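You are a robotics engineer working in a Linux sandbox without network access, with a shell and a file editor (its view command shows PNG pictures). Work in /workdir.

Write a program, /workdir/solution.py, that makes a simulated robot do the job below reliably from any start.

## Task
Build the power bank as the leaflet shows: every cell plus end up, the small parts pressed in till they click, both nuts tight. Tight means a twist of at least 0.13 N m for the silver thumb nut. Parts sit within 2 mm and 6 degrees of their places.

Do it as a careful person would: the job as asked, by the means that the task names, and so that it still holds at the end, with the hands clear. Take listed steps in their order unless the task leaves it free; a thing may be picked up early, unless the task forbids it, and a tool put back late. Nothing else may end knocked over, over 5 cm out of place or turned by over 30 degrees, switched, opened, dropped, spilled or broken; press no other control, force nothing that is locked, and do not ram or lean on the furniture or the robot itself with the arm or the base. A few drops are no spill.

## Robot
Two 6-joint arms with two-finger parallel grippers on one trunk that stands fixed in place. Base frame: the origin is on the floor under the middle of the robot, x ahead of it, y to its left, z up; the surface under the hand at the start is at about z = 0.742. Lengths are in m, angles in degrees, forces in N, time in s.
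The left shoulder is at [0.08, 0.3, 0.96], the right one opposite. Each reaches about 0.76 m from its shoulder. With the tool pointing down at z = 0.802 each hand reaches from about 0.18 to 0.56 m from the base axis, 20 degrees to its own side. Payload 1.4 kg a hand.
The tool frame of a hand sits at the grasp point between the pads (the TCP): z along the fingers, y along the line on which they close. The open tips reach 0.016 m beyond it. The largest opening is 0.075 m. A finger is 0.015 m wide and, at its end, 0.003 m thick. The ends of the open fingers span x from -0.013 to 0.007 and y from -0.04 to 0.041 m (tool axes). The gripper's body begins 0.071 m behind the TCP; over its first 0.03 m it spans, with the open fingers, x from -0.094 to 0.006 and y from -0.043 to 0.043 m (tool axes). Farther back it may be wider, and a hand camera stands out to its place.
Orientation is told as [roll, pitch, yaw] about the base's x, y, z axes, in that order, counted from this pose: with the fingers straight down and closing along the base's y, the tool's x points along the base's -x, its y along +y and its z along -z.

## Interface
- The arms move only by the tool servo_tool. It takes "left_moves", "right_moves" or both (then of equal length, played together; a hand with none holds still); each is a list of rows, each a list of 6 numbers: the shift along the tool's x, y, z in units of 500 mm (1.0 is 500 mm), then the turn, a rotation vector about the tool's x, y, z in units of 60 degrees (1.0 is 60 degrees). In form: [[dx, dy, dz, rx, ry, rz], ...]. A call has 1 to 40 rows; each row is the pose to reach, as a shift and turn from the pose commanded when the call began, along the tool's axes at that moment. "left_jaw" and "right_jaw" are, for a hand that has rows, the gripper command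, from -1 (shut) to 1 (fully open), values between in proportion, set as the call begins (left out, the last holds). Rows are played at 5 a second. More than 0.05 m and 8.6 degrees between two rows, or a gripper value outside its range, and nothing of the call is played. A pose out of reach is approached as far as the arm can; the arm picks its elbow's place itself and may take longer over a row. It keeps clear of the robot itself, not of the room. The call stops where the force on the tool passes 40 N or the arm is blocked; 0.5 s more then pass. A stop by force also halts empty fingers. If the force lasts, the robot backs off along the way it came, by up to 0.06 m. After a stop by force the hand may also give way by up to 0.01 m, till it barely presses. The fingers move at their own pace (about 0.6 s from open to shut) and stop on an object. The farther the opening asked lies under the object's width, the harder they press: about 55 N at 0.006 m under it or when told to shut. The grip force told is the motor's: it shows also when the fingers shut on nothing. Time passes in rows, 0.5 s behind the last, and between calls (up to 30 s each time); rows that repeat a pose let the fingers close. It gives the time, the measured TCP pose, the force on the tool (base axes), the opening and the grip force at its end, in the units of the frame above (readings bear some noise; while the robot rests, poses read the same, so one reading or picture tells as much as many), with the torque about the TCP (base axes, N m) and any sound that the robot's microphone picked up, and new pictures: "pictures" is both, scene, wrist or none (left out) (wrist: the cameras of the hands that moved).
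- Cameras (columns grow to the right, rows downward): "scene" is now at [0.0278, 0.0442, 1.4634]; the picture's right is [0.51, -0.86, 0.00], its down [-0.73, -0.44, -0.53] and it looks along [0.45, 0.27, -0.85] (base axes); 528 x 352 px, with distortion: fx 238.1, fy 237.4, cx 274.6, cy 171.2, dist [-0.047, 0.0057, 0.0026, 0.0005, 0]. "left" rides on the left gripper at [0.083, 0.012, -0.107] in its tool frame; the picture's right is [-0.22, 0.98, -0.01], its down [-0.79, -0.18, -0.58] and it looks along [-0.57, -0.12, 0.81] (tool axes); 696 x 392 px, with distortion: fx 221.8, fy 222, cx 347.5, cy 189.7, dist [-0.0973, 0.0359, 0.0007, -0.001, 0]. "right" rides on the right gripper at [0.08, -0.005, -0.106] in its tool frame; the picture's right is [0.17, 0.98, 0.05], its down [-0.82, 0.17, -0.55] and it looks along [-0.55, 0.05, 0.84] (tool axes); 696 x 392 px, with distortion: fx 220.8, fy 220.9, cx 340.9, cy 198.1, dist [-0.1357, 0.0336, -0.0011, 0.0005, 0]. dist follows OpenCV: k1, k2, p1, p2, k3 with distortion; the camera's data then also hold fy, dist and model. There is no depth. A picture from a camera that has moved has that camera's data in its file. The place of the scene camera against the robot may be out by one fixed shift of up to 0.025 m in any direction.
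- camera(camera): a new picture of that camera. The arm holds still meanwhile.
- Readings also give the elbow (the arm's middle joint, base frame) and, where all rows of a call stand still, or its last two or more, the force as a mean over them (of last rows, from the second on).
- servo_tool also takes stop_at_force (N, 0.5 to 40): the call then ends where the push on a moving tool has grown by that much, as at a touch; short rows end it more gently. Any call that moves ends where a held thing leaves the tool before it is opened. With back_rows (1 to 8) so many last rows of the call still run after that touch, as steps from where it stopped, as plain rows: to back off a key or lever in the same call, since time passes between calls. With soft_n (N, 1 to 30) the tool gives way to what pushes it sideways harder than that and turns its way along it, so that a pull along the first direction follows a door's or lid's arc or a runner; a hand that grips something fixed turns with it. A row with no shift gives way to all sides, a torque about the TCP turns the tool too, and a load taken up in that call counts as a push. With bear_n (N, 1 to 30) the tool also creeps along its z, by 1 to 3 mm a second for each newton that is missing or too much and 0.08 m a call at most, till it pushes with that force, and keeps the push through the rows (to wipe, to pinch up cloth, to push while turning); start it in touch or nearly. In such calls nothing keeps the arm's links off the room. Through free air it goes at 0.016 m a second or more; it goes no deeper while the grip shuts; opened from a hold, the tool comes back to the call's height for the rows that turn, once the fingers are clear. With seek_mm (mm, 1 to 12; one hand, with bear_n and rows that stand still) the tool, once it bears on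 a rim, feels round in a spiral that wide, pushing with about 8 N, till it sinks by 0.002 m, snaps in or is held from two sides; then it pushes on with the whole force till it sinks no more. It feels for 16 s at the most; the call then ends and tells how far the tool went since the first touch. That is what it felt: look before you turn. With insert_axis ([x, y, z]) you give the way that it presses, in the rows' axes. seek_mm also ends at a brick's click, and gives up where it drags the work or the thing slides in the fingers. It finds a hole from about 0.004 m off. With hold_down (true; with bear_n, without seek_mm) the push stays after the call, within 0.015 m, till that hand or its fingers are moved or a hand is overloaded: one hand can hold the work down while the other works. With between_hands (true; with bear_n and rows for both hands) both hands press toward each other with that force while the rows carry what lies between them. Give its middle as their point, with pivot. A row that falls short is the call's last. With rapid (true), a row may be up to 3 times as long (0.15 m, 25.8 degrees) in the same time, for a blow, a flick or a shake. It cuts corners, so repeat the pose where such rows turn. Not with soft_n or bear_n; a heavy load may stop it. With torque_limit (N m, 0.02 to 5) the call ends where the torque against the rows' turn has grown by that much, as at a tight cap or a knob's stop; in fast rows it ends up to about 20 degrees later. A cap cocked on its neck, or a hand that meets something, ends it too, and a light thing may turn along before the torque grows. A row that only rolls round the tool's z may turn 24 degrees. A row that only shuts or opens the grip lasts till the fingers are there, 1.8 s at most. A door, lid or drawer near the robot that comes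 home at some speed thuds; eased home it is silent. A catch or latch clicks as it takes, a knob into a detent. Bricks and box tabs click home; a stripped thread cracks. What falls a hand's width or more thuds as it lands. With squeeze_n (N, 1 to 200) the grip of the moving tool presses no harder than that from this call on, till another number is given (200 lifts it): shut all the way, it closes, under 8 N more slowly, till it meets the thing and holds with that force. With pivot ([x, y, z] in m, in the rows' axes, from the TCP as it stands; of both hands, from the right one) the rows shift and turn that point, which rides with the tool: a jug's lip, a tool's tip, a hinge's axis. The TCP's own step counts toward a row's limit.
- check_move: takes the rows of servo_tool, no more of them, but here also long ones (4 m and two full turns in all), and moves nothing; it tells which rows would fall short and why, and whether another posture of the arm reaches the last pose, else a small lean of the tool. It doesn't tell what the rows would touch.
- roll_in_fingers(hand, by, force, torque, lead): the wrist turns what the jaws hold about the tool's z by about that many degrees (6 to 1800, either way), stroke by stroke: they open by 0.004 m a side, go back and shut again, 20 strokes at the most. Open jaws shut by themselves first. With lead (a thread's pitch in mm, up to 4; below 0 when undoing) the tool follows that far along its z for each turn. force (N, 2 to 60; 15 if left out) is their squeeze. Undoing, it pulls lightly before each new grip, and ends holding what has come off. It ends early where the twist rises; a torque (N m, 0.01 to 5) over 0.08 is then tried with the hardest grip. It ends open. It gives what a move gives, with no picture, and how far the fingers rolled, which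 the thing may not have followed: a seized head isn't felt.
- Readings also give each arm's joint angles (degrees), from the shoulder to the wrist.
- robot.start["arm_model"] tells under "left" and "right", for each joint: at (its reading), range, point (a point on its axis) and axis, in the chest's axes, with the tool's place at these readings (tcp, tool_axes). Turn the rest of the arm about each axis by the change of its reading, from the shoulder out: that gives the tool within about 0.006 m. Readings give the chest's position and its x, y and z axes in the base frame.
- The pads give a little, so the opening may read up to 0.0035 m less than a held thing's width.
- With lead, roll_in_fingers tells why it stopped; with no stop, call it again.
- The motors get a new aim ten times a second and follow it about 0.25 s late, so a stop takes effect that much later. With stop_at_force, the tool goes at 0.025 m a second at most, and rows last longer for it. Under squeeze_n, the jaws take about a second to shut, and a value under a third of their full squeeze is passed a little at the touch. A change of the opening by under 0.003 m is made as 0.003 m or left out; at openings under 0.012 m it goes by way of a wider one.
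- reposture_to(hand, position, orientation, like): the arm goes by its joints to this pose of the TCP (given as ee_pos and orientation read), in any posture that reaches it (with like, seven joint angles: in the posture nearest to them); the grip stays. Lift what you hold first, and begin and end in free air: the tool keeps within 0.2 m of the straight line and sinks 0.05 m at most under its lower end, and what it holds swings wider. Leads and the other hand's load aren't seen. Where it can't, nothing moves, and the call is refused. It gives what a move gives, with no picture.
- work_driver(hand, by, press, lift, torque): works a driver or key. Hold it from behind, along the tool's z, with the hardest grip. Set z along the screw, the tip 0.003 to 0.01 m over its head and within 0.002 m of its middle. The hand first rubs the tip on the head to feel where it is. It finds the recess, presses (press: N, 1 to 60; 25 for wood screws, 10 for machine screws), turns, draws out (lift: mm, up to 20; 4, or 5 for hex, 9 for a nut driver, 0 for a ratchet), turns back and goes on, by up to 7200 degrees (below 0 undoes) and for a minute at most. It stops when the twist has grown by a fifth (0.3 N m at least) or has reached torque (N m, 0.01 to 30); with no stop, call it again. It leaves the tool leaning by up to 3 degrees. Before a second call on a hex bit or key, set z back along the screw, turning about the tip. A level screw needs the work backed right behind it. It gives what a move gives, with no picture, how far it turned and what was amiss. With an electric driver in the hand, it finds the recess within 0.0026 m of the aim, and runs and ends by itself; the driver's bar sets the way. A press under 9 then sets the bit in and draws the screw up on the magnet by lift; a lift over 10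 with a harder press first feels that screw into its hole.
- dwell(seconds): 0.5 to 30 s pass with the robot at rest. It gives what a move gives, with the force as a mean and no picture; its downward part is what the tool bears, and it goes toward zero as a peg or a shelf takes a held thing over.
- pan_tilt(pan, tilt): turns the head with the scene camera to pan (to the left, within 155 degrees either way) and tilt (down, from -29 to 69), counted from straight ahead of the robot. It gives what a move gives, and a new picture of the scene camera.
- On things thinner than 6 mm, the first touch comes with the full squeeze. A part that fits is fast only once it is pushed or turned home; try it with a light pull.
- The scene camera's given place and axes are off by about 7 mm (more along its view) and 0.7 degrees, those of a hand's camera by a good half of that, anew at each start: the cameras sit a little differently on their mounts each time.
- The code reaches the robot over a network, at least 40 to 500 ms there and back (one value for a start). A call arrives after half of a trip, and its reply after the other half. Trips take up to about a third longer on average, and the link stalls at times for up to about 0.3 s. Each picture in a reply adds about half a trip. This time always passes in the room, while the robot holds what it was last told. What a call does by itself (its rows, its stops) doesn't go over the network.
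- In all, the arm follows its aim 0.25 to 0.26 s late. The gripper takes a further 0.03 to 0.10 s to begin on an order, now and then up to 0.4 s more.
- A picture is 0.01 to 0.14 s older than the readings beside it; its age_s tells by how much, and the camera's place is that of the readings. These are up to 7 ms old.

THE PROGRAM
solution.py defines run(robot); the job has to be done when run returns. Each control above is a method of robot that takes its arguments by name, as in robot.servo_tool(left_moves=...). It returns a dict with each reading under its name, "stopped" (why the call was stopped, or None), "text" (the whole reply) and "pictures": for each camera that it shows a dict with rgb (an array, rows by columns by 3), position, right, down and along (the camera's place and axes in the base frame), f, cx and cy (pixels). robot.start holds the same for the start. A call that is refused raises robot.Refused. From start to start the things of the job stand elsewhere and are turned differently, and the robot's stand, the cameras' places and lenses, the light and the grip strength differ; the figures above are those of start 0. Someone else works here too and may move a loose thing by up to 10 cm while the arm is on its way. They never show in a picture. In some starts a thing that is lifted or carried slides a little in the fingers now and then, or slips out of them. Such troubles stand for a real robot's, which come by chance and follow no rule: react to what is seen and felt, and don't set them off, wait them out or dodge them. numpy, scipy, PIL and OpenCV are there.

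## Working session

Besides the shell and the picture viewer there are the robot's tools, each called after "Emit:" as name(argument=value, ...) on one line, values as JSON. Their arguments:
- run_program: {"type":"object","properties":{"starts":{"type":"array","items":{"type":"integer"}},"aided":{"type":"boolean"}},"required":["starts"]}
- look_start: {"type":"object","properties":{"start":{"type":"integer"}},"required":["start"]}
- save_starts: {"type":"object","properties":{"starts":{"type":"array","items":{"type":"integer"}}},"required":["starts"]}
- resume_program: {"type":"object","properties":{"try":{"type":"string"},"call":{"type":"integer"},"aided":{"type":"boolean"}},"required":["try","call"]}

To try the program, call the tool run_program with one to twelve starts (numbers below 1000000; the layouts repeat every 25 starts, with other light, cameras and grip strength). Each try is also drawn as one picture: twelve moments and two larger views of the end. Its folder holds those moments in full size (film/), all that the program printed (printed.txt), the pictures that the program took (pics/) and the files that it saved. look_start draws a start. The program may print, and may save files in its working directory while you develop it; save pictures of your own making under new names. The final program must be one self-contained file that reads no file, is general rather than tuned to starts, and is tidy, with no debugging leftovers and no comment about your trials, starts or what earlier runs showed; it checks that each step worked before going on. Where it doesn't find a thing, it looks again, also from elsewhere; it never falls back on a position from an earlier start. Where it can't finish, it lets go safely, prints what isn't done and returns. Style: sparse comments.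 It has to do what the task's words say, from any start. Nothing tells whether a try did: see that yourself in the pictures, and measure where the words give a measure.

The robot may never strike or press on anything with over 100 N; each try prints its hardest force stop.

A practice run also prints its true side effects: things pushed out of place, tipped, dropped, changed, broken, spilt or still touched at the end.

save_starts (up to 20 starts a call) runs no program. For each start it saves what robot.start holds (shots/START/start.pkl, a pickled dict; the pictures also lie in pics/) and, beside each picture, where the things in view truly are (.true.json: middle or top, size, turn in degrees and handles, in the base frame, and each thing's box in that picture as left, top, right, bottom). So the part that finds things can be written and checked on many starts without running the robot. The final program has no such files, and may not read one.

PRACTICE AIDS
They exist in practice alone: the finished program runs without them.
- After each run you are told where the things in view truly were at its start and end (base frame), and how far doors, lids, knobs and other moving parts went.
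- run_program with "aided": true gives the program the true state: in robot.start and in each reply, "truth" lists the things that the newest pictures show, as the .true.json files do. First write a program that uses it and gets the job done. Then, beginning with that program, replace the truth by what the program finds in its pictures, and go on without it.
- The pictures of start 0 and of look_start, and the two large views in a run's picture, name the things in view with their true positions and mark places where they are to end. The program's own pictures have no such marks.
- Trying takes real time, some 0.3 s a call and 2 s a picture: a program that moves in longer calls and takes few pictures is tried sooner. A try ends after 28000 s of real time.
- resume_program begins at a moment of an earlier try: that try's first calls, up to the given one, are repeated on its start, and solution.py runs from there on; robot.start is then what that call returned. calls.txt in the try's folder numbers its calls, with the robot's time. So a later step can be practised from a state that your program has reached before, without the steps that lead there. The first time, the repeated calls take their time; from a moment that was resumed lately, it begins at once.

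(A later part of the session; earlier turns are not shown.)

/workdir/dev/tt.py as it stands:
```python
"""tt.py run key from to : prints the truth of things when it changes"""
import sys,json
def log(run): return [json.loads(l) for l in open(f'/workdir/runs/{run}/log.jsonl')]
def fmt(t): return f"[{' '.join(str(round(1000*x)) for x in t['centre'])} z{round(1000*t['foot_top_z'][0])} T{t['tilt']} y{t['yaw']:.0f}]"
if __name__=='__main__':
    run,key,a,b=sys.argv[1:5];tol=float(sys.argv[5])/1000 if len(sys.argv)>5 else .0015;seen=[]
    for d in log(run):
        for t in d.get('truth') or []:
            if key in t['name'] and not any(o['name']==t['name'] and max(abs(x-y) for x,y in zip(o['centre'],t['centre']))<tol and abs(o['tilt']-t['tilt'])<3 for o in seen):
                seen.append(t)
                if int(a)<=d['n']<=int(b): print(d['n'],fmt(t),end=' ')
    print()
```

```bash
cd /workdir; cat src/40_arm.py src/50_rig.py; ls runs | tail -14; cat dev/tr.sh; ls runs/048_start209
```

```text
# ---------------------------------------------------------------- moving an arm

SHOULDER_ONLY, WRIST_ONLY = np.eye(6)[1], np.arange(6) > 2


class Arm:
    """An arm driven joint by joint. Its angles are true ones, unless they are called readings."""

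    STICTION = DEG * np.array([0.4, 1.0, -0.9, 0.65, 0.6, 0.55])
    DRAG = DEG * np.array([0.25, 0.9, 0.5, 0.5, 0.45, 0.38])
    STIFFNESS = np.array([75, 70, 70, 15, 10, 10])

    def __init__(self, robot, side):
        self.robot, self.side, self.outward = robot, side, 1 if side == "left" else -1
        self.base = np.array([0.06, 0.3 * self.outward, 0.96])
        self.read(robot.start)
        self.command, self.aim = self.read_pose, self.reading
        self.calibration = Calibration(self.base, inv(self.read_pose) @ camera_pose(robot.start["pictures"][side]))
        self.lens = Lens(robot.start["pictures"][side])
        self.bias, self.residual = DEG * np.array([0, -0.25, 0, 0, 0, 0]), np.eye(4)
        self.held, self.grip, self.width, self.heard, self.view = None, None, 0.0, "", None
        self.rest, self.partner, self.sure_grip = self.reading, None, None

    def read(self, reply):
        angles, s = DEG * np.array(reply[self.side + "_joint angles"]), -self.outward
        self.reading = (angles[[0, 1, 3, 4, 5, 6]] - [0, 0, 0, 0, np.pi / 2, 0]) * [s, 1, 1, 1, s, s]
        R = Rotation.from_euler("xyz", reply[self.side + "_orientation"], degrees=True).as_matrix()
        self.read_pose = pose(R * [-1, 1, -1], reply[self.side + "_ee_pos"])
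        self.gap = reply[self.side + "_finger_gap"]
        self.force, self.torque = np.array(reply[self.side + "_force"]), np.array(reply[self.side + "_ft_torque"])

    @property
    def clicked(self):
        return "snap" in self.heard or "click" in self.heard

    @property
    def q(self):
        return self.reading + self.calibration.error(self.reading)

    @property
    def tool(self):
        return self.tool_at(self.q)

    def tool_at(self, q):
        return self.calibration.stand @ forward(self.base, q) @ self.residual

    def joints(self, T):
        return inverse(self.base, inv(self.calibration.stand) @ T @ inv(self.residual))

    def beside(self, centre, aside=55, distance=0.245, lean=10, turn=0, z=1.0):
        """The joints for a pose whose bearing lies outward of the centre's; left to itself, the pose of rest."""
        s = self.outward
        bearing = s * min(s * np.arctan2(*(centre - self.base)[1::-1]) + aside * DEG, (55 if distance < 0.25 else 40) * DEG)
        place = (*(self.base + distance * rot(2, bearing)[:, 0])[:2], z)
        return self.joints(pose(tool_axes(bearing + s * turn * DEG, lean * DEG), place))

    def room(self, q):
        return np.minimum(joint_room(q), joint_room(q - self.calibration.values[:6]))

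    def aim_for(self, q):
        return q - self.calibration.error(q - self.calibration.values[:6]) + self.bias

    def line(self, T, step=6 * MM):
        """Joint angles along a straight way of the tool."""
        move = offset(self.tool, T)
        count = int(max(norm(move[:3]), 0.15 * norm(move[3:])) / step) + 1
        return self.joints(self.tool @ nudges(np.linspace(0 * move, move, count + 1)[1:]))

    def towards(self, T):
        """The small joint step that brings the tool to the pose, damped where the arm is stretched."""
        weights = np.repeat([1, 0.15], 3)
        J = jacobian(self.base, self.q) * weights[:, None]
        error = (offset(self.tool, T).reshape(2, 3) @ self.tool[:3, :3].T).ravel() * weights
        return np.linalg.solve(J.T @ J + 0.025 ** 2 * np.eye(6), J.T @ error)

    def swung(self, q, height):
        """The joints after the shoulder alone has raised the tool."""
        return q + SHOULDER_ONLY * height / jacobian(self.base, q)[2, 1]

    def yielding(self, q, point, force):
        """How far the aims must lie beyond the joints to exert the force at the point."""
        return force @ jacobian(self.base, q, point)[:3] / self.STIFFNESS

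    def hand(self, gap=None, load=None):
        """Balls that cover the hand, its camera and a load, in the tool's frame."""
        shape, grip = load or (self.held and self.held.shape, self.grip)
        parts = [gripper_balls(round(self.gap if gap is None else gap, 3)), moved(self.calibration.mount, CAMERA_BALLS)]
        return np.concatenate(parts + ([moved(grip, shape.balls())] if shape else []))

    def balls(self, q, hand):
        T, joints, _ = chain(self.base, q)
        links = [np.c_[np.linspace(joints[k], joints[k + 1], 6), [radius] * 6] for k, radius in ((1, 0.06), (2, 0.06), (3, 0.05))]
        return moved(self.calibration.stand, np.concatenate(links + [moved(T @ self.residual, hand)]))

    def play(self, aims, gap=None, **options):
        """Sends the motors through the given aims; returns why that was cut short, if it was."""
        steps, self.view = [(self.aim, self.command)], None
        for aim in aims:
            start, move = steps[-1][0], offset(steps[-1][1], forward(self.base, aim))
            count = int(max(norm(move[:3]) / 0.028, norm(move[3:]) / (8 * DEG), abs(aim - start)[:5].max() / (4 * DEG))) + 1
            steps += [(a, forward(self.base, a)) for a in np.linspace(start, aim, count + 1)[1:]]
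        if gap is not None:
            options[self.side + "_jaw"] = float(np.clip(gap / 0.0375 - 1, -1, 1))
        for k in range(1, len(steps), 40):
            rows = [(offset(self.command, T) / np.repeat([0.5, 60 * DEG], 3)).tolist() for _, T in steps[k:k + 40]]
            reply = self.robot.servo_tool(**{self.side + "_moves": rows}, **options)
            self.aim, self.command = steps[k:k + 40][-1]
            self.read(reply)
            self.heard += str(reply.get("heard") or "")
            if reply["stopped"] or "out of reach" in reply["text"]:
                trace("STOP", reply["stopped"], reply["text"].partition("out of reach")[2][:150])
                self.let_up(reply)
                return reply["stopped"] or f"the {self.side} arm fell short"
        return None

    def let_up(self, reply):
        """Commands the pose that is read, so that the command is known again."""
        for arm in (self, self.partner)[:2 if reply["stopped"] else 1]:
            arm.read(reply)
            arm.aim, arm.command = arm.reading, arm.read_pose
        with contextlib.suppress(self.robot.Refused):
            self.read(self.robot.reposture_to(hand=self.side, position=reply[self.side + "_ee_pos"],
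                                              orientation=reply[self.side + "_orientation"],
                                              like=reply[self.side + "_joint angles"]))

    def trail(self, path):
        """Aims that lead the joints along the path in spite of their friction."""
        path = np.array([self.q, *path])
        leads = self.DRAG * np.tanh((path[1:] - path[np.maximum(np.arange(len(path) - 1) - 4, 0)]) / (0.3 * DEG))
        return [self.aim_for(q) + lead for q, lead in zip(path[1:], leads)]

    def shiver(self, aim, joints=1.0, size=2.2, count=14):
        """A fading shiver, which leaves sticky joints at their aim."""
        return [aim + k * self.STICTION * joints for k in np.linspace(size, 0.6, count) * (-1) ** np.arange(count)] + [aim]

    def stir(self, aim, size, count=24):
        """A trembling of all joints about the aim, by which a part finds its way in."""
        swell = size * np.sin(np.linspace(0.5, np.pi, count)) ** 0.5
        phases = np.arange(count)[:, None] * [1.3, 3.1, 2.6, 1.9, 1.5, 2.2] + RANDOM.uniform(0, 7, 6)
        return aim + swell[:, None] * np.sin(phases) * self.STICTION * [0.7, 1, 0.7, 1, 1, 1]

    def picture(self):
        picture = self.robot.camera(camera=self.side)["pictures"][self.side]
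        return View(picture, self.calibration, self.reading, self.gap)


# ---------------------------------------------------------------- two arms in the room

class Rig:
    """Moves both arms clear of things and of each other, and looks with their cameras."""

    CRUISE, CHEST_EDGE = 0.135, (0.145, 0.965)
    # Bearing from the work, distance from the shoulder, lean, turn and height of the first looks.
    SURVEY = [(55, 0.30, 5, 0, 0.93), (45, 0.46, 30, -20, 0.96), (22, 0.50, 25, -60, 0.92), (10, 0.42, -10, -95, 0.92),
              (20, 0.33, 0, 0, 0.98), (0, 0.36, 10, 50, 0.92), (-8, 0.46, 15, 85, 0.92), (-20, 0.45, 25, 35, 0.96),
              (0, 0.52, 40, 10, 0.925), (8, 0.40, 25, -10, 0.92)]

    def __init__(self, robot):
        self.robot, self.arms, self.scene = robot, [Arm(robot, side) for side in ("left", "right")], None
        self.arms[1].partner, self.arms[0].partner = self.arms
        self.last_seen, self.unsure, self.focus = None, [], None

    def work_centre(self, ahead):
        """Roughly the middle of the work, which lies to the left of the large blue mat."""
        view = View(self.robot.camera(camera="scene")["pictures"]["scene"])
        tone = (view.rgb + 4.0) / np.median(view.rgb[100:250, 150:380] + 4.0, axis=(0, 1))
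        v, u = np.nonzero((tone[..., 2] > 1.6 * tone[..., 0]) & (tone[..., 2] > 0.5))
        blue = view.on_level(np.c_[u, v], TABLE_GUESS)
        blue = blue[norm((blue - ahead)[:, :2]) < 0.45]
        if len(blue) < 300:
            return ahead
        mat = np.median(blue, axis=0)
        return mat + 0.2 * rot(2, 0.6 * np.arctan2(mat[1], mat[0]))[:, 1]

    def survey(self, centre, take):
        """Views from high over the whole work, which both arms take in turn from their rests."""
        views = []
        for arm in self.arms:
            for place in self.SURVEY:
                arm.play([arm.aim_for(arm.beside(centre, *place))] * 3, gap=0.02)
                views.append(take(arm))
            arm.play([arm.aim_for(arm.rest)])
        return views

    def clearance(self, arm, q, hand, skip=()):
        balls = arm.balls(q, hand)
        from_chest = (norm(np.maximum(balls[6:, [0, 2]] - self.CHEST_EDGE, 0)) - balls[6:, 3]).min()
        return min(from_chest, self.scene.clearance(balls, (*skip, *(a.held for a in self.arms))))

    @staticmethod
    def distance_from(arm):
        """A function that tells how far sets of balls are from the arm."""
        theirs = arm.balls(arm.q, arm.hand())
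        large, tree = theirs[theirs[:, 3] > 0.02], cKDTree(theirs[:, :3])

        def distance(points, radii):
            to_large = (cdist(points.reshape(-1, 3), large[:, :3]) - large[:, 3]).min(1).reshape(points.shape[:-1])
            return (np.minimum(to_large, tree.query(points, distance_upper_bound=0.13)[0] - 8 * MM) - radii).min(-1)

        return distance

    def apart(self, arm, hand):
        """A function that tells how far the arm would be from the other one."""
        distance, few = self.distance_from(arm.partner), np.r_[hand[::4], hand[hand[:, 3] > 0.02]]

        def apart(q):
            balls = arm.balls(q, few)
            return distance(balls[:, :3], balls[:, 3])

        return apart

    def rise(self, arm, q, hand, skip=()):
        """A way up to the cruising height, as straight as reach and room allow."""
        path, wanted = [q], min(self.clearance(arm, q, hand, skip), 0.012)
        choices = sorted(itertools.product((1, 0.5), (0, 0.3, 0.7, 1.2, -0.5), (0, 0.6, -0.6), (0, 2, 4, -3)),
                         key=lambda c: 1 - c[0] + abs(c[1]) + 2 * abs(c[2]) + abs(c[3]) / 3)
        while len(path) < 25:
            T = arm.tool_at(path[-1])
            if (moved(T, hand) @ [0, 0, 1, -1]).min() > self.scene.level + self.CRUISE:
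                break
            inward, step, best = unit((arm.base - T[:3, 3]) * [1, 1, 0]), min(4 + 2 * len(path), 20) * MM, (-9, None)
            side = np.cross(UP, inward)
            for up, back, aside, lean in choices:
                turn = about(T[:3, 3], cv2.Rodrigues(side * lean * step)[0])
                q = arm.joints(shift(*step * (up * UP + back * inward + aside * side)) @ turn @ T)
                if arm.room(q) >= min(arm.room(path[-1]), 2 * DEG):
                    best = max(best, (self.clearance(arm, q, hand, skip), q), key=lambda item: item[0])
                    if best[0] > wanted - 0.5 * MM:
                        break
            if best[1] is None:
                best = wanted, path[-1] - 2 * step * SHOULDER_ONLY
            wanted = min(max(wanted, best[0] - 4 * MM), 0.012)
            path.append(best[1])
        return path

    def route(self, arm, goal, hand, skip):
        """A free way for the arm, as the part that leaves the work and the rest, or None."""
        def between(a, b):
            return list(np.linspace(a, b, int(abs(b - a).max() / (2.4 * DEG)) + 2)[1:])

        def free(q):
            return (apart(q) > distance and (moved(arm.tool_at(q), hand) @ [0, 0, 1, -1]).min() > self.scene.level + 0.05
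                    and self.clearance(arm, q, hand) > room)

        apart = self.apart(arm, hand)
        distance = min(0.045, apart(arm.q) - 2 * MM)
        up, down = (list(itertools.takewhile(lambda q: apart(q) > distance, self.rise(arm, q, balls, skip)))
                    for q, balls in ((arm.q, arm.hand()), (goal, hand)))
        if not down or not up:
            return None
        room = min(0.02, self.clearance(arm, up[-1], hand) - 2 * MM) if goal is arm.rest else 0.02
        goals = [(q, down[:k][::-1]) for k, q in enumerate(down) if free(q)]
        tucked = [q + share * (arm.rest - q) * [0, 1, 1, 1, 1, 0] for q in (up[-1], down[-1]) for share in (0.2, 0.5, 1)]
        around = [q + RANDOM.normal(0, size * DEG, 6) for q in (up[-1], down[-1]) for size in np.linspace(4, 25, 15)]
        nodes = (goals or [(down[-1], down[:-1][::-1])]) + [(q, None) for q in tucked + around if arm.room(q) > 0 and free(q)]
        starts = [k for k, q in enumerate(up) if free(q)] or [len(up) - 1]
        queue, reached, order = [], set(), itertools.count()

        def expand(cost, first, path):
            for k, (q, tail) in enumerate(nodes):
                total = cost + norm(q - (first + path)[-1])
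                heapq.heappush(queue, (total + norm(q - goal), next(order), total, k, first, path))

        for k in starts:
            expand(norm(up[k] - up[0]), up[:k + 1], [])
        while queue:
            _, _, cost, k, first, path = heapq.heappop(queue)
            steps = between((first + path)[-1], nodes[k][0])
            if k not in reached and all(map(free, steps[:-1])):
                if nodes[k][1] is not None:
                    return first[1:], path + steps + nodes[k][1]
                reached.add(k)
                expand(cost, first, path + steps)
        return None

    def travel(self, arm, goal, gap=None, skip=()):
        hand, other = arm.hand(gap), arm.partner
        way = self.route(arm, goal, hand, skip)
        if way is None and goal is not arm.rest:
            for mover in (other, arm)[::1 if self.route(other, other.rest, other.hand(), ()) else -1]:
                if way is None:
                    self.park(mover)
                    way = self.route(arm, goal, hand, skip)
        if way is None:
            raise Trouble(f"the {arm.side} arm finds no free way")
        up, onward = way
        if up and gap is not None:
            self.follow(arm, arm.trail(up))
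            up = []
        aims = arm.trail(up + onward)
        self.follow(arm, aims + aims[-1:], gap=gap)

    def follow(self, arm, aims, **options):
        arm.partner.view = None
        stopped = arm.play(aims, **options)
        if arm.held and arm.gap < 0.6 * arm.width:
            thing, arm.held = arm.held, None
            thing.T = arm.tool @ arm.grip
            self.lose(thing, "slipped out of the fingers")
        if stopped:
            raise Trouble(stopped)

    def lose(self, thing, how):
        self.scene.things.remove(thing)
        self.last_seen = thing.middle
        raise Trouble(f"the {thing} {how}")

    def make_room(self, arm, path):
        if min(map(self.apart(arm, arm.hand()), path)) < 0.04:
            self.park(arm.partner)

    def park(self, arm):
        self.travel(arm, arm.rest)

    def look(self, arm):
        """A placed view from where the arm stands; it also tells where the hand truly is."""
        if arm.view is None:
            view = arm.view = arm.picture()
            view.mask_hand(2)
            self.scene.landmarks.place(view)
            view.cov = view.cov + np.diag(np.repeat([0.05 * MM, 0.02 * DEG], 3) ** 2)
            if self.focus and view.support < 40:
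                anchor(view, self.focus, [thing for thing in self.scene.things if thing is not self.focus])
            arm.residual = inv(arm.calibration.stand @ forward(arm.base, arm.q)) @ view.tool
        if arm.held:
            arm.held.T = arm.tool @ arm.grip
        arm.view.hands = self.hand_planes(arm.partner)
        return arm.view

    @staticmethod
    def hand_planes(arm):
        camera = apply(arm.calibration.mount, corners((-0.024, -0.024, -0.04), (0.024, 0.07, 0))[[0, 2, 4, 6, 1, 3, 5, 7]])
        return hull_planes(apply(arm.tool, np.r_[hand_hulls(arm.gap), [camera]])) + [0, 0, 0, 0.5 * MM]

    def watch(self, arm, points, eyes=(), slopes=(25, 60), near=0.13, skip=()):
        """Brings the arm's camera to where it sees the points well, across the sight of the given eyes."""
        middle, lens, hand = points.mean(0), arm.lens, arm.hand()
        own = hull_planes(hand_hulls(arm.gap)) + [0, 0, 0, 8 * MM]
        solids = np.concatenate([self.hand_planes(arm.partner)] + [
            thing.shape.planes(thing.T) - [0, 0, 0, MM] for thing in self.scene.things
            if thing not in skip and norm(thing.middle - middle) < 0.15 + thing.radius])
        lean, turn, roll, distance, u, v = RANDOM.uniform((-15, -180, -25, near, 0.15, 0.12), (55, 180, 25, 0.4, 0.85, 0.85), (12000, 6)).T
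        R = tool_axes(turn * DEG, lean * DEG, roll * DEG)
        sights = apply(arm.calibration.mount, unit(lens.rays(np.c_[u, v] * lens.size)) * distance[:, None])
        tools = np.r_[[arm.tool], pose(R, middle - (R @ sights[..., None])[..., 0])]
        q, cameras = arm.joints(tools), tools @ arm.calibration.mount
        ways = cameras[:, :3, 3] - middle
        slope = np.arcsin(unit(ways)[:, 2]) / DEG
        worth = (arm.room(q) > 5 * DEG) * np.exp(-abs(slope - np.clip(slope, *slopes)) / 15) / np.maximum(norm(ways), near)
        for eye in eyes:
            worth *= norm(np.cross(unit(ways), unit(eye - middle)))
        worth *= (tools[:, 2, 3] > self.scene.level + 0.075) * np.where(np.arange(len(q)), 1, 1.5)
        best, apart, order = (0.0, None), self.apart(arm, hand), np.argsort(-worth)[:np.count_nonzero(worth)][:3000]
        few = np.r_[hand[::40], hand[hand[:, 3] > 0.02], [(*-HAND, 0.05)]]
        spots = apply(tools[order], few[:, :3])
        order = order[(self.distance_from(arm.partner)(spots, few[:, 3]) > 0.065 - 0.02 * (order == 0))
                      & ~self.scene.inside(spots - 0.02 * UP, None).any(-1)]
        for k in order[:500]:
            if worth[k] <= best[0]:
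                break
            uv, eye = lens.project(apply(inv(cameras[k]), points)), cameras[k, :3, 3]
            seen = (abs(uv / lens.size - 0.5) < 0.45).all(1) & ~hidden(eye, points, solids)
            seen &= ~hidden(arm.calibration.mount[:3, 3], apply(inv(tools[k]), points), own)
            if (worth[k] * seen.mean() > best[0] and self.clearance(arm, q[k], hand) > 0.025 - 0.01 * (k == 0)
                    and apart(q[k]) > 0.06 - 0.015 * (k == 0)):
                best = worth[k] * seen.mean(), k
        if best[1] is None:
            return False
        if best[1]:
            self.travel(arm, q[best[1]])
        return True
048_start200
048_start204
048_start205
048_start206
048_start209
048_start211
048_start213
048_start214
048_start217
048_start219
048_start222
048_start223
index.txt
off
#!/bin/bash
# tr.sh run from to [exclude regex]
awk -v a=$2 -v b=$3 '$1>=a && $1<=b' /workdir/runs/$1/trace.txt | grep -Ev "${4:-^$}" | sed -E 's/ +/ /g; s/\[ /[/g; s/ \]/]/g; s/([0-9]\.[0-9])[0-9] /\1 /g; s/([0-9]\.[0-9])[0-9]\]/\1]/g; s/array//g; s/np.float64//g' | cut -c1-${W:-170}
calls.txt
film
film.png
log.jsonl
pics
printed.txt
solution.py
st
trace.txt
```

```bash
cd /workdir; W=170 dev/tr.sh 048_start209 960 1420 'miss|trim' | head -150
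```

```text
960 gauge [-1.4 -0.3 -0.8 0.2 0.2 0.5] [58, 49] 0.8 (([-0.45, 0.18, 0.2]), 0.8, [206, 200], (0.24))
960 driven 0.9 -0.1 0.5
964 inspect top plate [-1.2 0.5 -0.3 -0.1 -0.0 0.0] [62, 58, 49] 0.6 0
964 ADV 13 top plate t 2370 cpu 192
964 ADV 14 nut t 2370 cpu 192
964 plan nut [462.8 -357.8 758.9] right 1.5 35
967 seen [-0.1 -0.4 0.2] 0.4 0.8 5
971 seen [-0.1 -0.3 0.1] 0.4 0.9 1
973 gap 18.3 19.6
974 gauge [-0.8 0.5 0.7 -0.6 -0.7 0.8] [48] 0.8 None
974 ADV 14 nut t 2393 cpu 193
981 gauge [-0.4 -0.5 0.1 -1.9 0.8 -0.1] [50, 42] 0.7 (([-1.3 , -0.12, -0.1]), 0.89, [45, 53], (0.19))
1003 depth [-0.5 -1.2 -1.1 -0.1 0.3 -0.1] [-0.4 -1.5 -2.4] seek
1007 depth [0.5 0.4 -1.8 6.2 -3.7 -1.5] [-3.6 -2.6 1.3] seek
1010 gauge [0.5 0.9 -0.6 -1.7 1.4 0.0] [39, 35] 0.7 (([1.13, -0.18, -0.5]), 0.71, [46, 59], (0.2))
1030 depth [0.1 0.4 -2.1 0.4 -0.7 0.2] [-0.7 0.1 -0.4] hook
1033 gauge [0.1 0.7 -0.3 -2.3 1.4 -0.5] [42, 35] 0.6 (([-0.04, 0.4 , -0.1]), 0.89, [40, 58], (0.2))
1033 driven 0.8 5.3 1.0
1037 inspect nut [-0.5 0.1 5.0 -0.3 -2.0 0.2] [48, 47, 40] 0.4 0
1037 ADV 14 nut t 2533 cpu 197
1056 stroke 17.9 [-3.9 0.6 3.4]
1062 stroke 17.9 [-4.1 0.5 3.3]
1068 stroke 17.9 [-4.4 1.3 3.6]
1074 stroke 17.9 [-3.9 1.1 4.4]
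1080 stroke 17.9 [-3.6 2.0 2.6]
1092 stroke 17.9 [-3.2 1.6 3.2]
1098 stroke 17.9 [-3.5 1.8 -0.8]
1104 stroke 17.9 [-4.3 0.5 3.5]
1110 stroke 17.9 [-3.4 2.1 -0.8]
1116 stroke 17.9 [-3.7 1.3 3.8]
1130 stroke 17.9 [-3.5 2.0 4.2]
1136 stroke 17.9 [-4.4 0.9 2.2]
1142 stroke 17.7 [-4.1 1.0 3.1]
1148 stroke 17.9 [-4.5 0.8 3.4]
1154 stroke 17.9 [-4.2 1.4 3.2]
1168 stroke 17.9 [-4.5 0.6 2.6]
1174 stroke 17.9 [-4.1 1.1 2.8]
1180 stroke 18.5 [-5.3 0.0 3.7]
1207 twist 0.0 [0. 0. 7. 7. 9. 4. 6. 15. 14. 16. 14. 13. 14. 17. 18. 19. 23. 21.]
1210 ADV 15 nut t 3356 cpu 201
1210 plan nut [391.9 -97.2 753.6] right 1.9 20
1212 seen [-0.2 0.2 0.3] 0.4 0.9 18
1220 seen [0.5 0.0 -0.3] 0.4 0.8 9
1222 gap 17.5 19.6
1223 gauge [0.2 1.2 0.1 0.4 -0.5 0.5] [44] 0.8 None
1223 ADV 15 nut t 3386 cpu 203
1230 gauge [-0.3 -0.1 0.2 -0.6 -0.7 0.1] [51, 43] 0.7 (([-0.79, -0.9 , -0.0]), 0.84, [41, 57], (0.17))
1240 depth [0.1 -0.5 -1.8 -0.1 0.0 -0.0] [-4.6 -4. -0.8] seek
1244 depth [1.6 -0.3 -2.5 0.2 -4.8 -0.7] [1.1 1.4 1.8] seek
1247 gauge [0.6 0.0 0.0 -0.0 1.3 -0.0] [43, 34] 0.6 (([-0.17, 0.31, 0.2]), 0.86, [39, 50], (0.18))
1247 driven 2.3 4.3 3.0
1251 inspect nut [0.9 -0.5 4.8 -0.9 -1.5 0.2] [59, 52, 44] 0.5 0
1251 ADV 15 nut t 3454 cpu 206
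1269 stroke 18.2 [8.5 -15.6 2.5]
1271 stroke 0.0 [6.7 4.2 7.0]
1273 stroke 0.0 [11.6 4.8 8.1]
1275 stroke 0.0 [10.7 5.7 6.9]
1277 stroke 0.0 [10.9 5.5 6.5]
1294 stroke 0.0 [-0.5 -0.1 -1.5]
1296 stroke 17.9 [-0.0 -4.0 0.8]
1298 STOP stopped in row 36 (right hand): the held thing left the tool; the commanded pose is now the measured one 
1299 stroke 0.0 [-0.1 -3.8 1.2]
1311 stroke 0.0 [-0.4 -3.4 -0.2]
1313 stroke 0.0 [-1.0 -3.1 -0.8]
1325 stroke 0.0 [1.5 -2.7 0.0]
1327 stroke 0.0 [1.0 -3.9 0.2]
1329 stroke 0.5 [0.8 -2.4 0.6]
1331 stroke 0.0 [2.3 -4.3 0.9]
1360 twist 0.0 [0. 0. 6. 5. 0. 2. 4. 3. 6. 5. 11. 9. 5. 10. 5. 7. 1. -0.]
1379 stroke 0.0 [-1.6 -1.9 -4.3]
1381 STOP stopped in row 27 (right hand): the held thing left the tool; the commanded pose is now the measured one 
1382 stroke 0.3 [-2.2 -5.5 -2.3]
1399 stroke 3.8 [10.2 -12.6 4.6]
```

View /workdir/runs/048_start209/film.png

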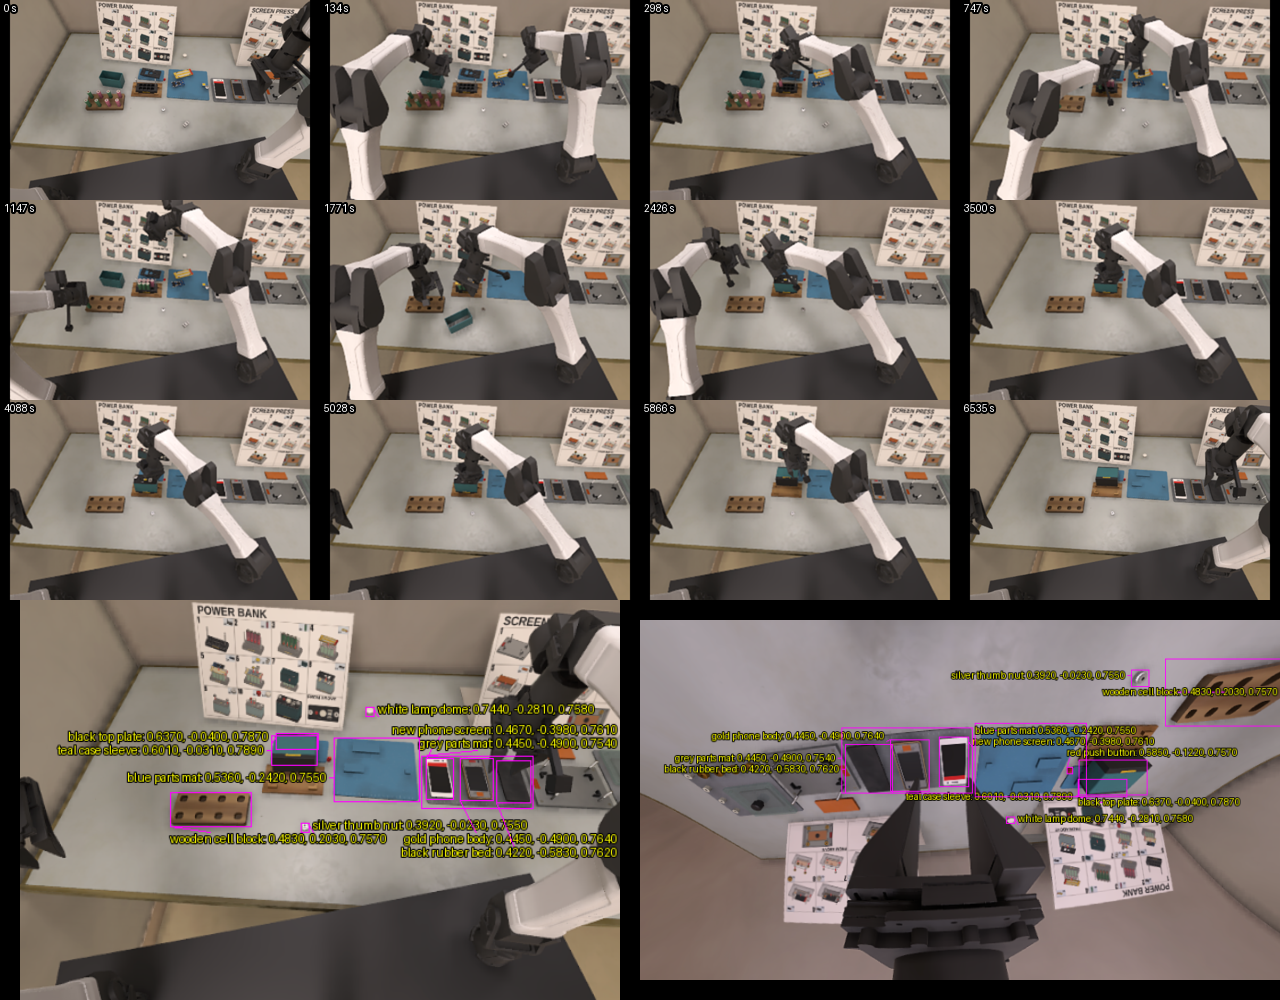

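```bash
cd /workdir; W=170 dev/tr.sh 048_start209 1247 1335 | head -70; cat dev/r; sed -n 1,200p dev/rv.py
```

```text
1247 gauge [0.6 0.0 0.0 -0.0 1.3 -0.0] [43, 34] 0.6 (([-0.17, 0.31, 0.2]), 0.86, [39, 50], (0.18))
1247 driven 2.3 4.3 3.0
1251 inspect nut [0.9 -0.5 4.8 -0.9 -1.5 0.2] [59, 52, 44] 0.5 0
1251 ADV 15 nut t 3454 cpu 206
1258 miss [22.8 9.5 8.8] 14.8 10
1260 miss [12.0 6.2 9.3] 8.4 0
1262 miss [17.3 -11.8 0.7] 12.8 0
1264 miss [9.4 -3.9 -0.2] 5.4 0
1266 miss [-7.3 11.5 2.7] 9.9 0
1268 miss [13.8 -6.4 1.3] 8.7 1
1269 stroke 18.2 [8.5 -15.6 2.5]
1271 stroke 0.0 [6.7 4.2 7.0]
1273 stroke 0.0 [11.6 4.8 8.1]
1275 stroke 0.0 [10.7 5.7 6.9]
1277 stroke 0.0 [10.9 5.5 6.5]
1283 miss [12.4 5.5 7.4] 8.8 0
1285 miss [32.9 -7.8 7.5] 21.9 0
1287 miss [10.9 -1.1 2.0] 6.1 0
1289 miss [7.2 -0.1 1.7] 3.6 0
1291 miss [6.0 1.9 0.3] 2.8 0
1293 miss [-14.6 14.3 -2.1] 14.4 0
1294 stroke 0.0 [-0.5 -0.1 -1.5]
1296 stroke 17.9 [-0.0 -4.0 0.8]
1298 STOP stopped in row 36 (right hand): the held thing left the tool; the commanded pose is now the measured one 
1299 stroke 0.0 [-0.1 -3.8 1.2]
1302 miss [12.7 -12.4 7.8] 13.0 1
1304 miss [1.4 0.0 2.2] 1.8 1
1306 miss [2.1 -0.8 1.0] 1.7 1
1308 miss [2.5 0.2 -0.5] 1.8 1
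1310 miss [-0.7 -1.5 -0.3] 1.2 1
1311 stroke 0.0 [-0.4 -3.4 -0.2]
1313 stroke 0.0 [-1.0 -3.1 -0.8]
1316 miss [0.8 -0.5 5.4] 3.7 1
1318 miss [0.3 1.3 1.4] 1.4 0
1320 miss [0.7 -0.5 2.2] 1.6 0
1322 miss [2.5 -1.3 3.9] 3.2 1
1324 miss [-0.4 1.7 -0.1] 1.2 1
1325 stroke 0.0 [1.5 -2.7 0.0]
1327 stroke 0.0 [1.0 -3.9 0.2]
1329 stroke 0.5 [0.8 -2.4 0.6]
1331 stroke 0.0 [2.3 -4.3 0.9]
1335 miss [-7.5 2.8 0.7] 5.4 251
#!/bin/bash
# run stdin as a script with the replay tools
{ echo "import sys;sys.path.insert(0,'/workdir/dev')"; echo "from rv import *"; cat; } > /tmp/r_$$.py; cd /workdir; python /tmp/r_$$.py "$@"; rm /tmp/r_$$.py
"""offline replay of a logged try"""
import sys;sys.path.insert(0,'/workdir/dev')
from go import *
import tt
env.trace=lambda *a:None
def loud(*keys): env.trace=lambda *a:(not keys or a[0].strip() in keys) and print(*a)
class Try:
    def __init__(s,run):
        s.run=run if '_' in run else run.replace('.','_start');s.dir=f'/workdir/runs/{s.run}';L=load(s.dir,False)
        s.L={d['n']:d for d in L};s.marks=sorted(int(os.path.basename(f)[:-4]) for f in glob.glob(s.dir+'/st/*'));s._X=None
    def state(s,call):
        b=state(f'{s.dir}/st/{max([m for m in s.marks if m<=call] or s.marks[:1])}.pkl');return b
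    def pics(s,a,z): return [n for n in range(a,z+1) if n in s.L and set(s.L[n]['pictures'])-{'scene'} and s.L[n]['call']=='camera']
    def view(s,b,n):
        d=s.L[n];a=next(a for a in b.arms if a.side in d['pictures']);p=dict(d['pictures'][a.side]);p['rgb']=cv2.imread(p['file'])[...,::-1].copy()
        for x in b.arms: x.read(d)
        a.view=None;a.picture=lambda:View(p,a.calibration,a.reading,a.gap);v=b.look(a);del a.picture;v.n,v.side=n,a.side;return v
    def views(s,b,a,z): return [s.view(b,n) for n in s.pics(a,z)]
    def truth(s,key,a,z=None):
        """true things, as last seen in the calls a..z"""
        out=[]
        for n in range(a,(z or a)+1):
            for t in s.L.get(n,{}).get('truth') or []:
                if key in t['name']: out=[o for o in out if o['name']!=t['name'] or norm(np.subtract(o['centre'],t['centre']))>.008 and ('cell' in t['name'] or 'nut' in t['name'])]+[t]
        return out
    @property
    def X(s):
        if s._X is None:
            import io
            with contextlib.redirect_stdout(io.StringIO()): s._X=compare(s.state(0).scene,s.truth('',0,s.marks[0]))
        return s._X
    def where(s,t): return apply(s.X,t['centre'])
def label(im,t): cv2.putText(im,str(t),(2,11),0,.4,(0,255,255));return im
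def crop(v,c,w=.1,px=220,aspect=.8,gamma=.7): return label(lookat(v,np.array(c),w,w*aspect,w/px,gamma)[0],f'{v.n}{v.side[0]}')
def out(ims,width=1400):
    os.system('rm -f /workdir/v/a.png');sheet(ims,'/workdir/v/a.png',width)
os.system('rm -f /workdir/v/a.png')
def track(t,key,a,z,T,mid,near=.04,tol=.7):
    """true middle of things near the seat pose T, in its frame (mm), and tilt"""
    o,last=[],[]
    for n in range(a,z+1):
        now=[(apply(inv(T),t.where(x))/MM-[0,0,mid],x) for x in t.truth(key,n)];now=[x for x in now if norm(x[0][:2])<near/MM]
        for p,x in now:
            if not any(norm(p-q)<tol for q in last): o.append(f"{n}[{p[0]:.1f} {p[1]:.1f} {p[2]:.1f} T{x['tilt']}]")
        if now: last=[p for p,_ in now]
    print(' '.join(o))
```

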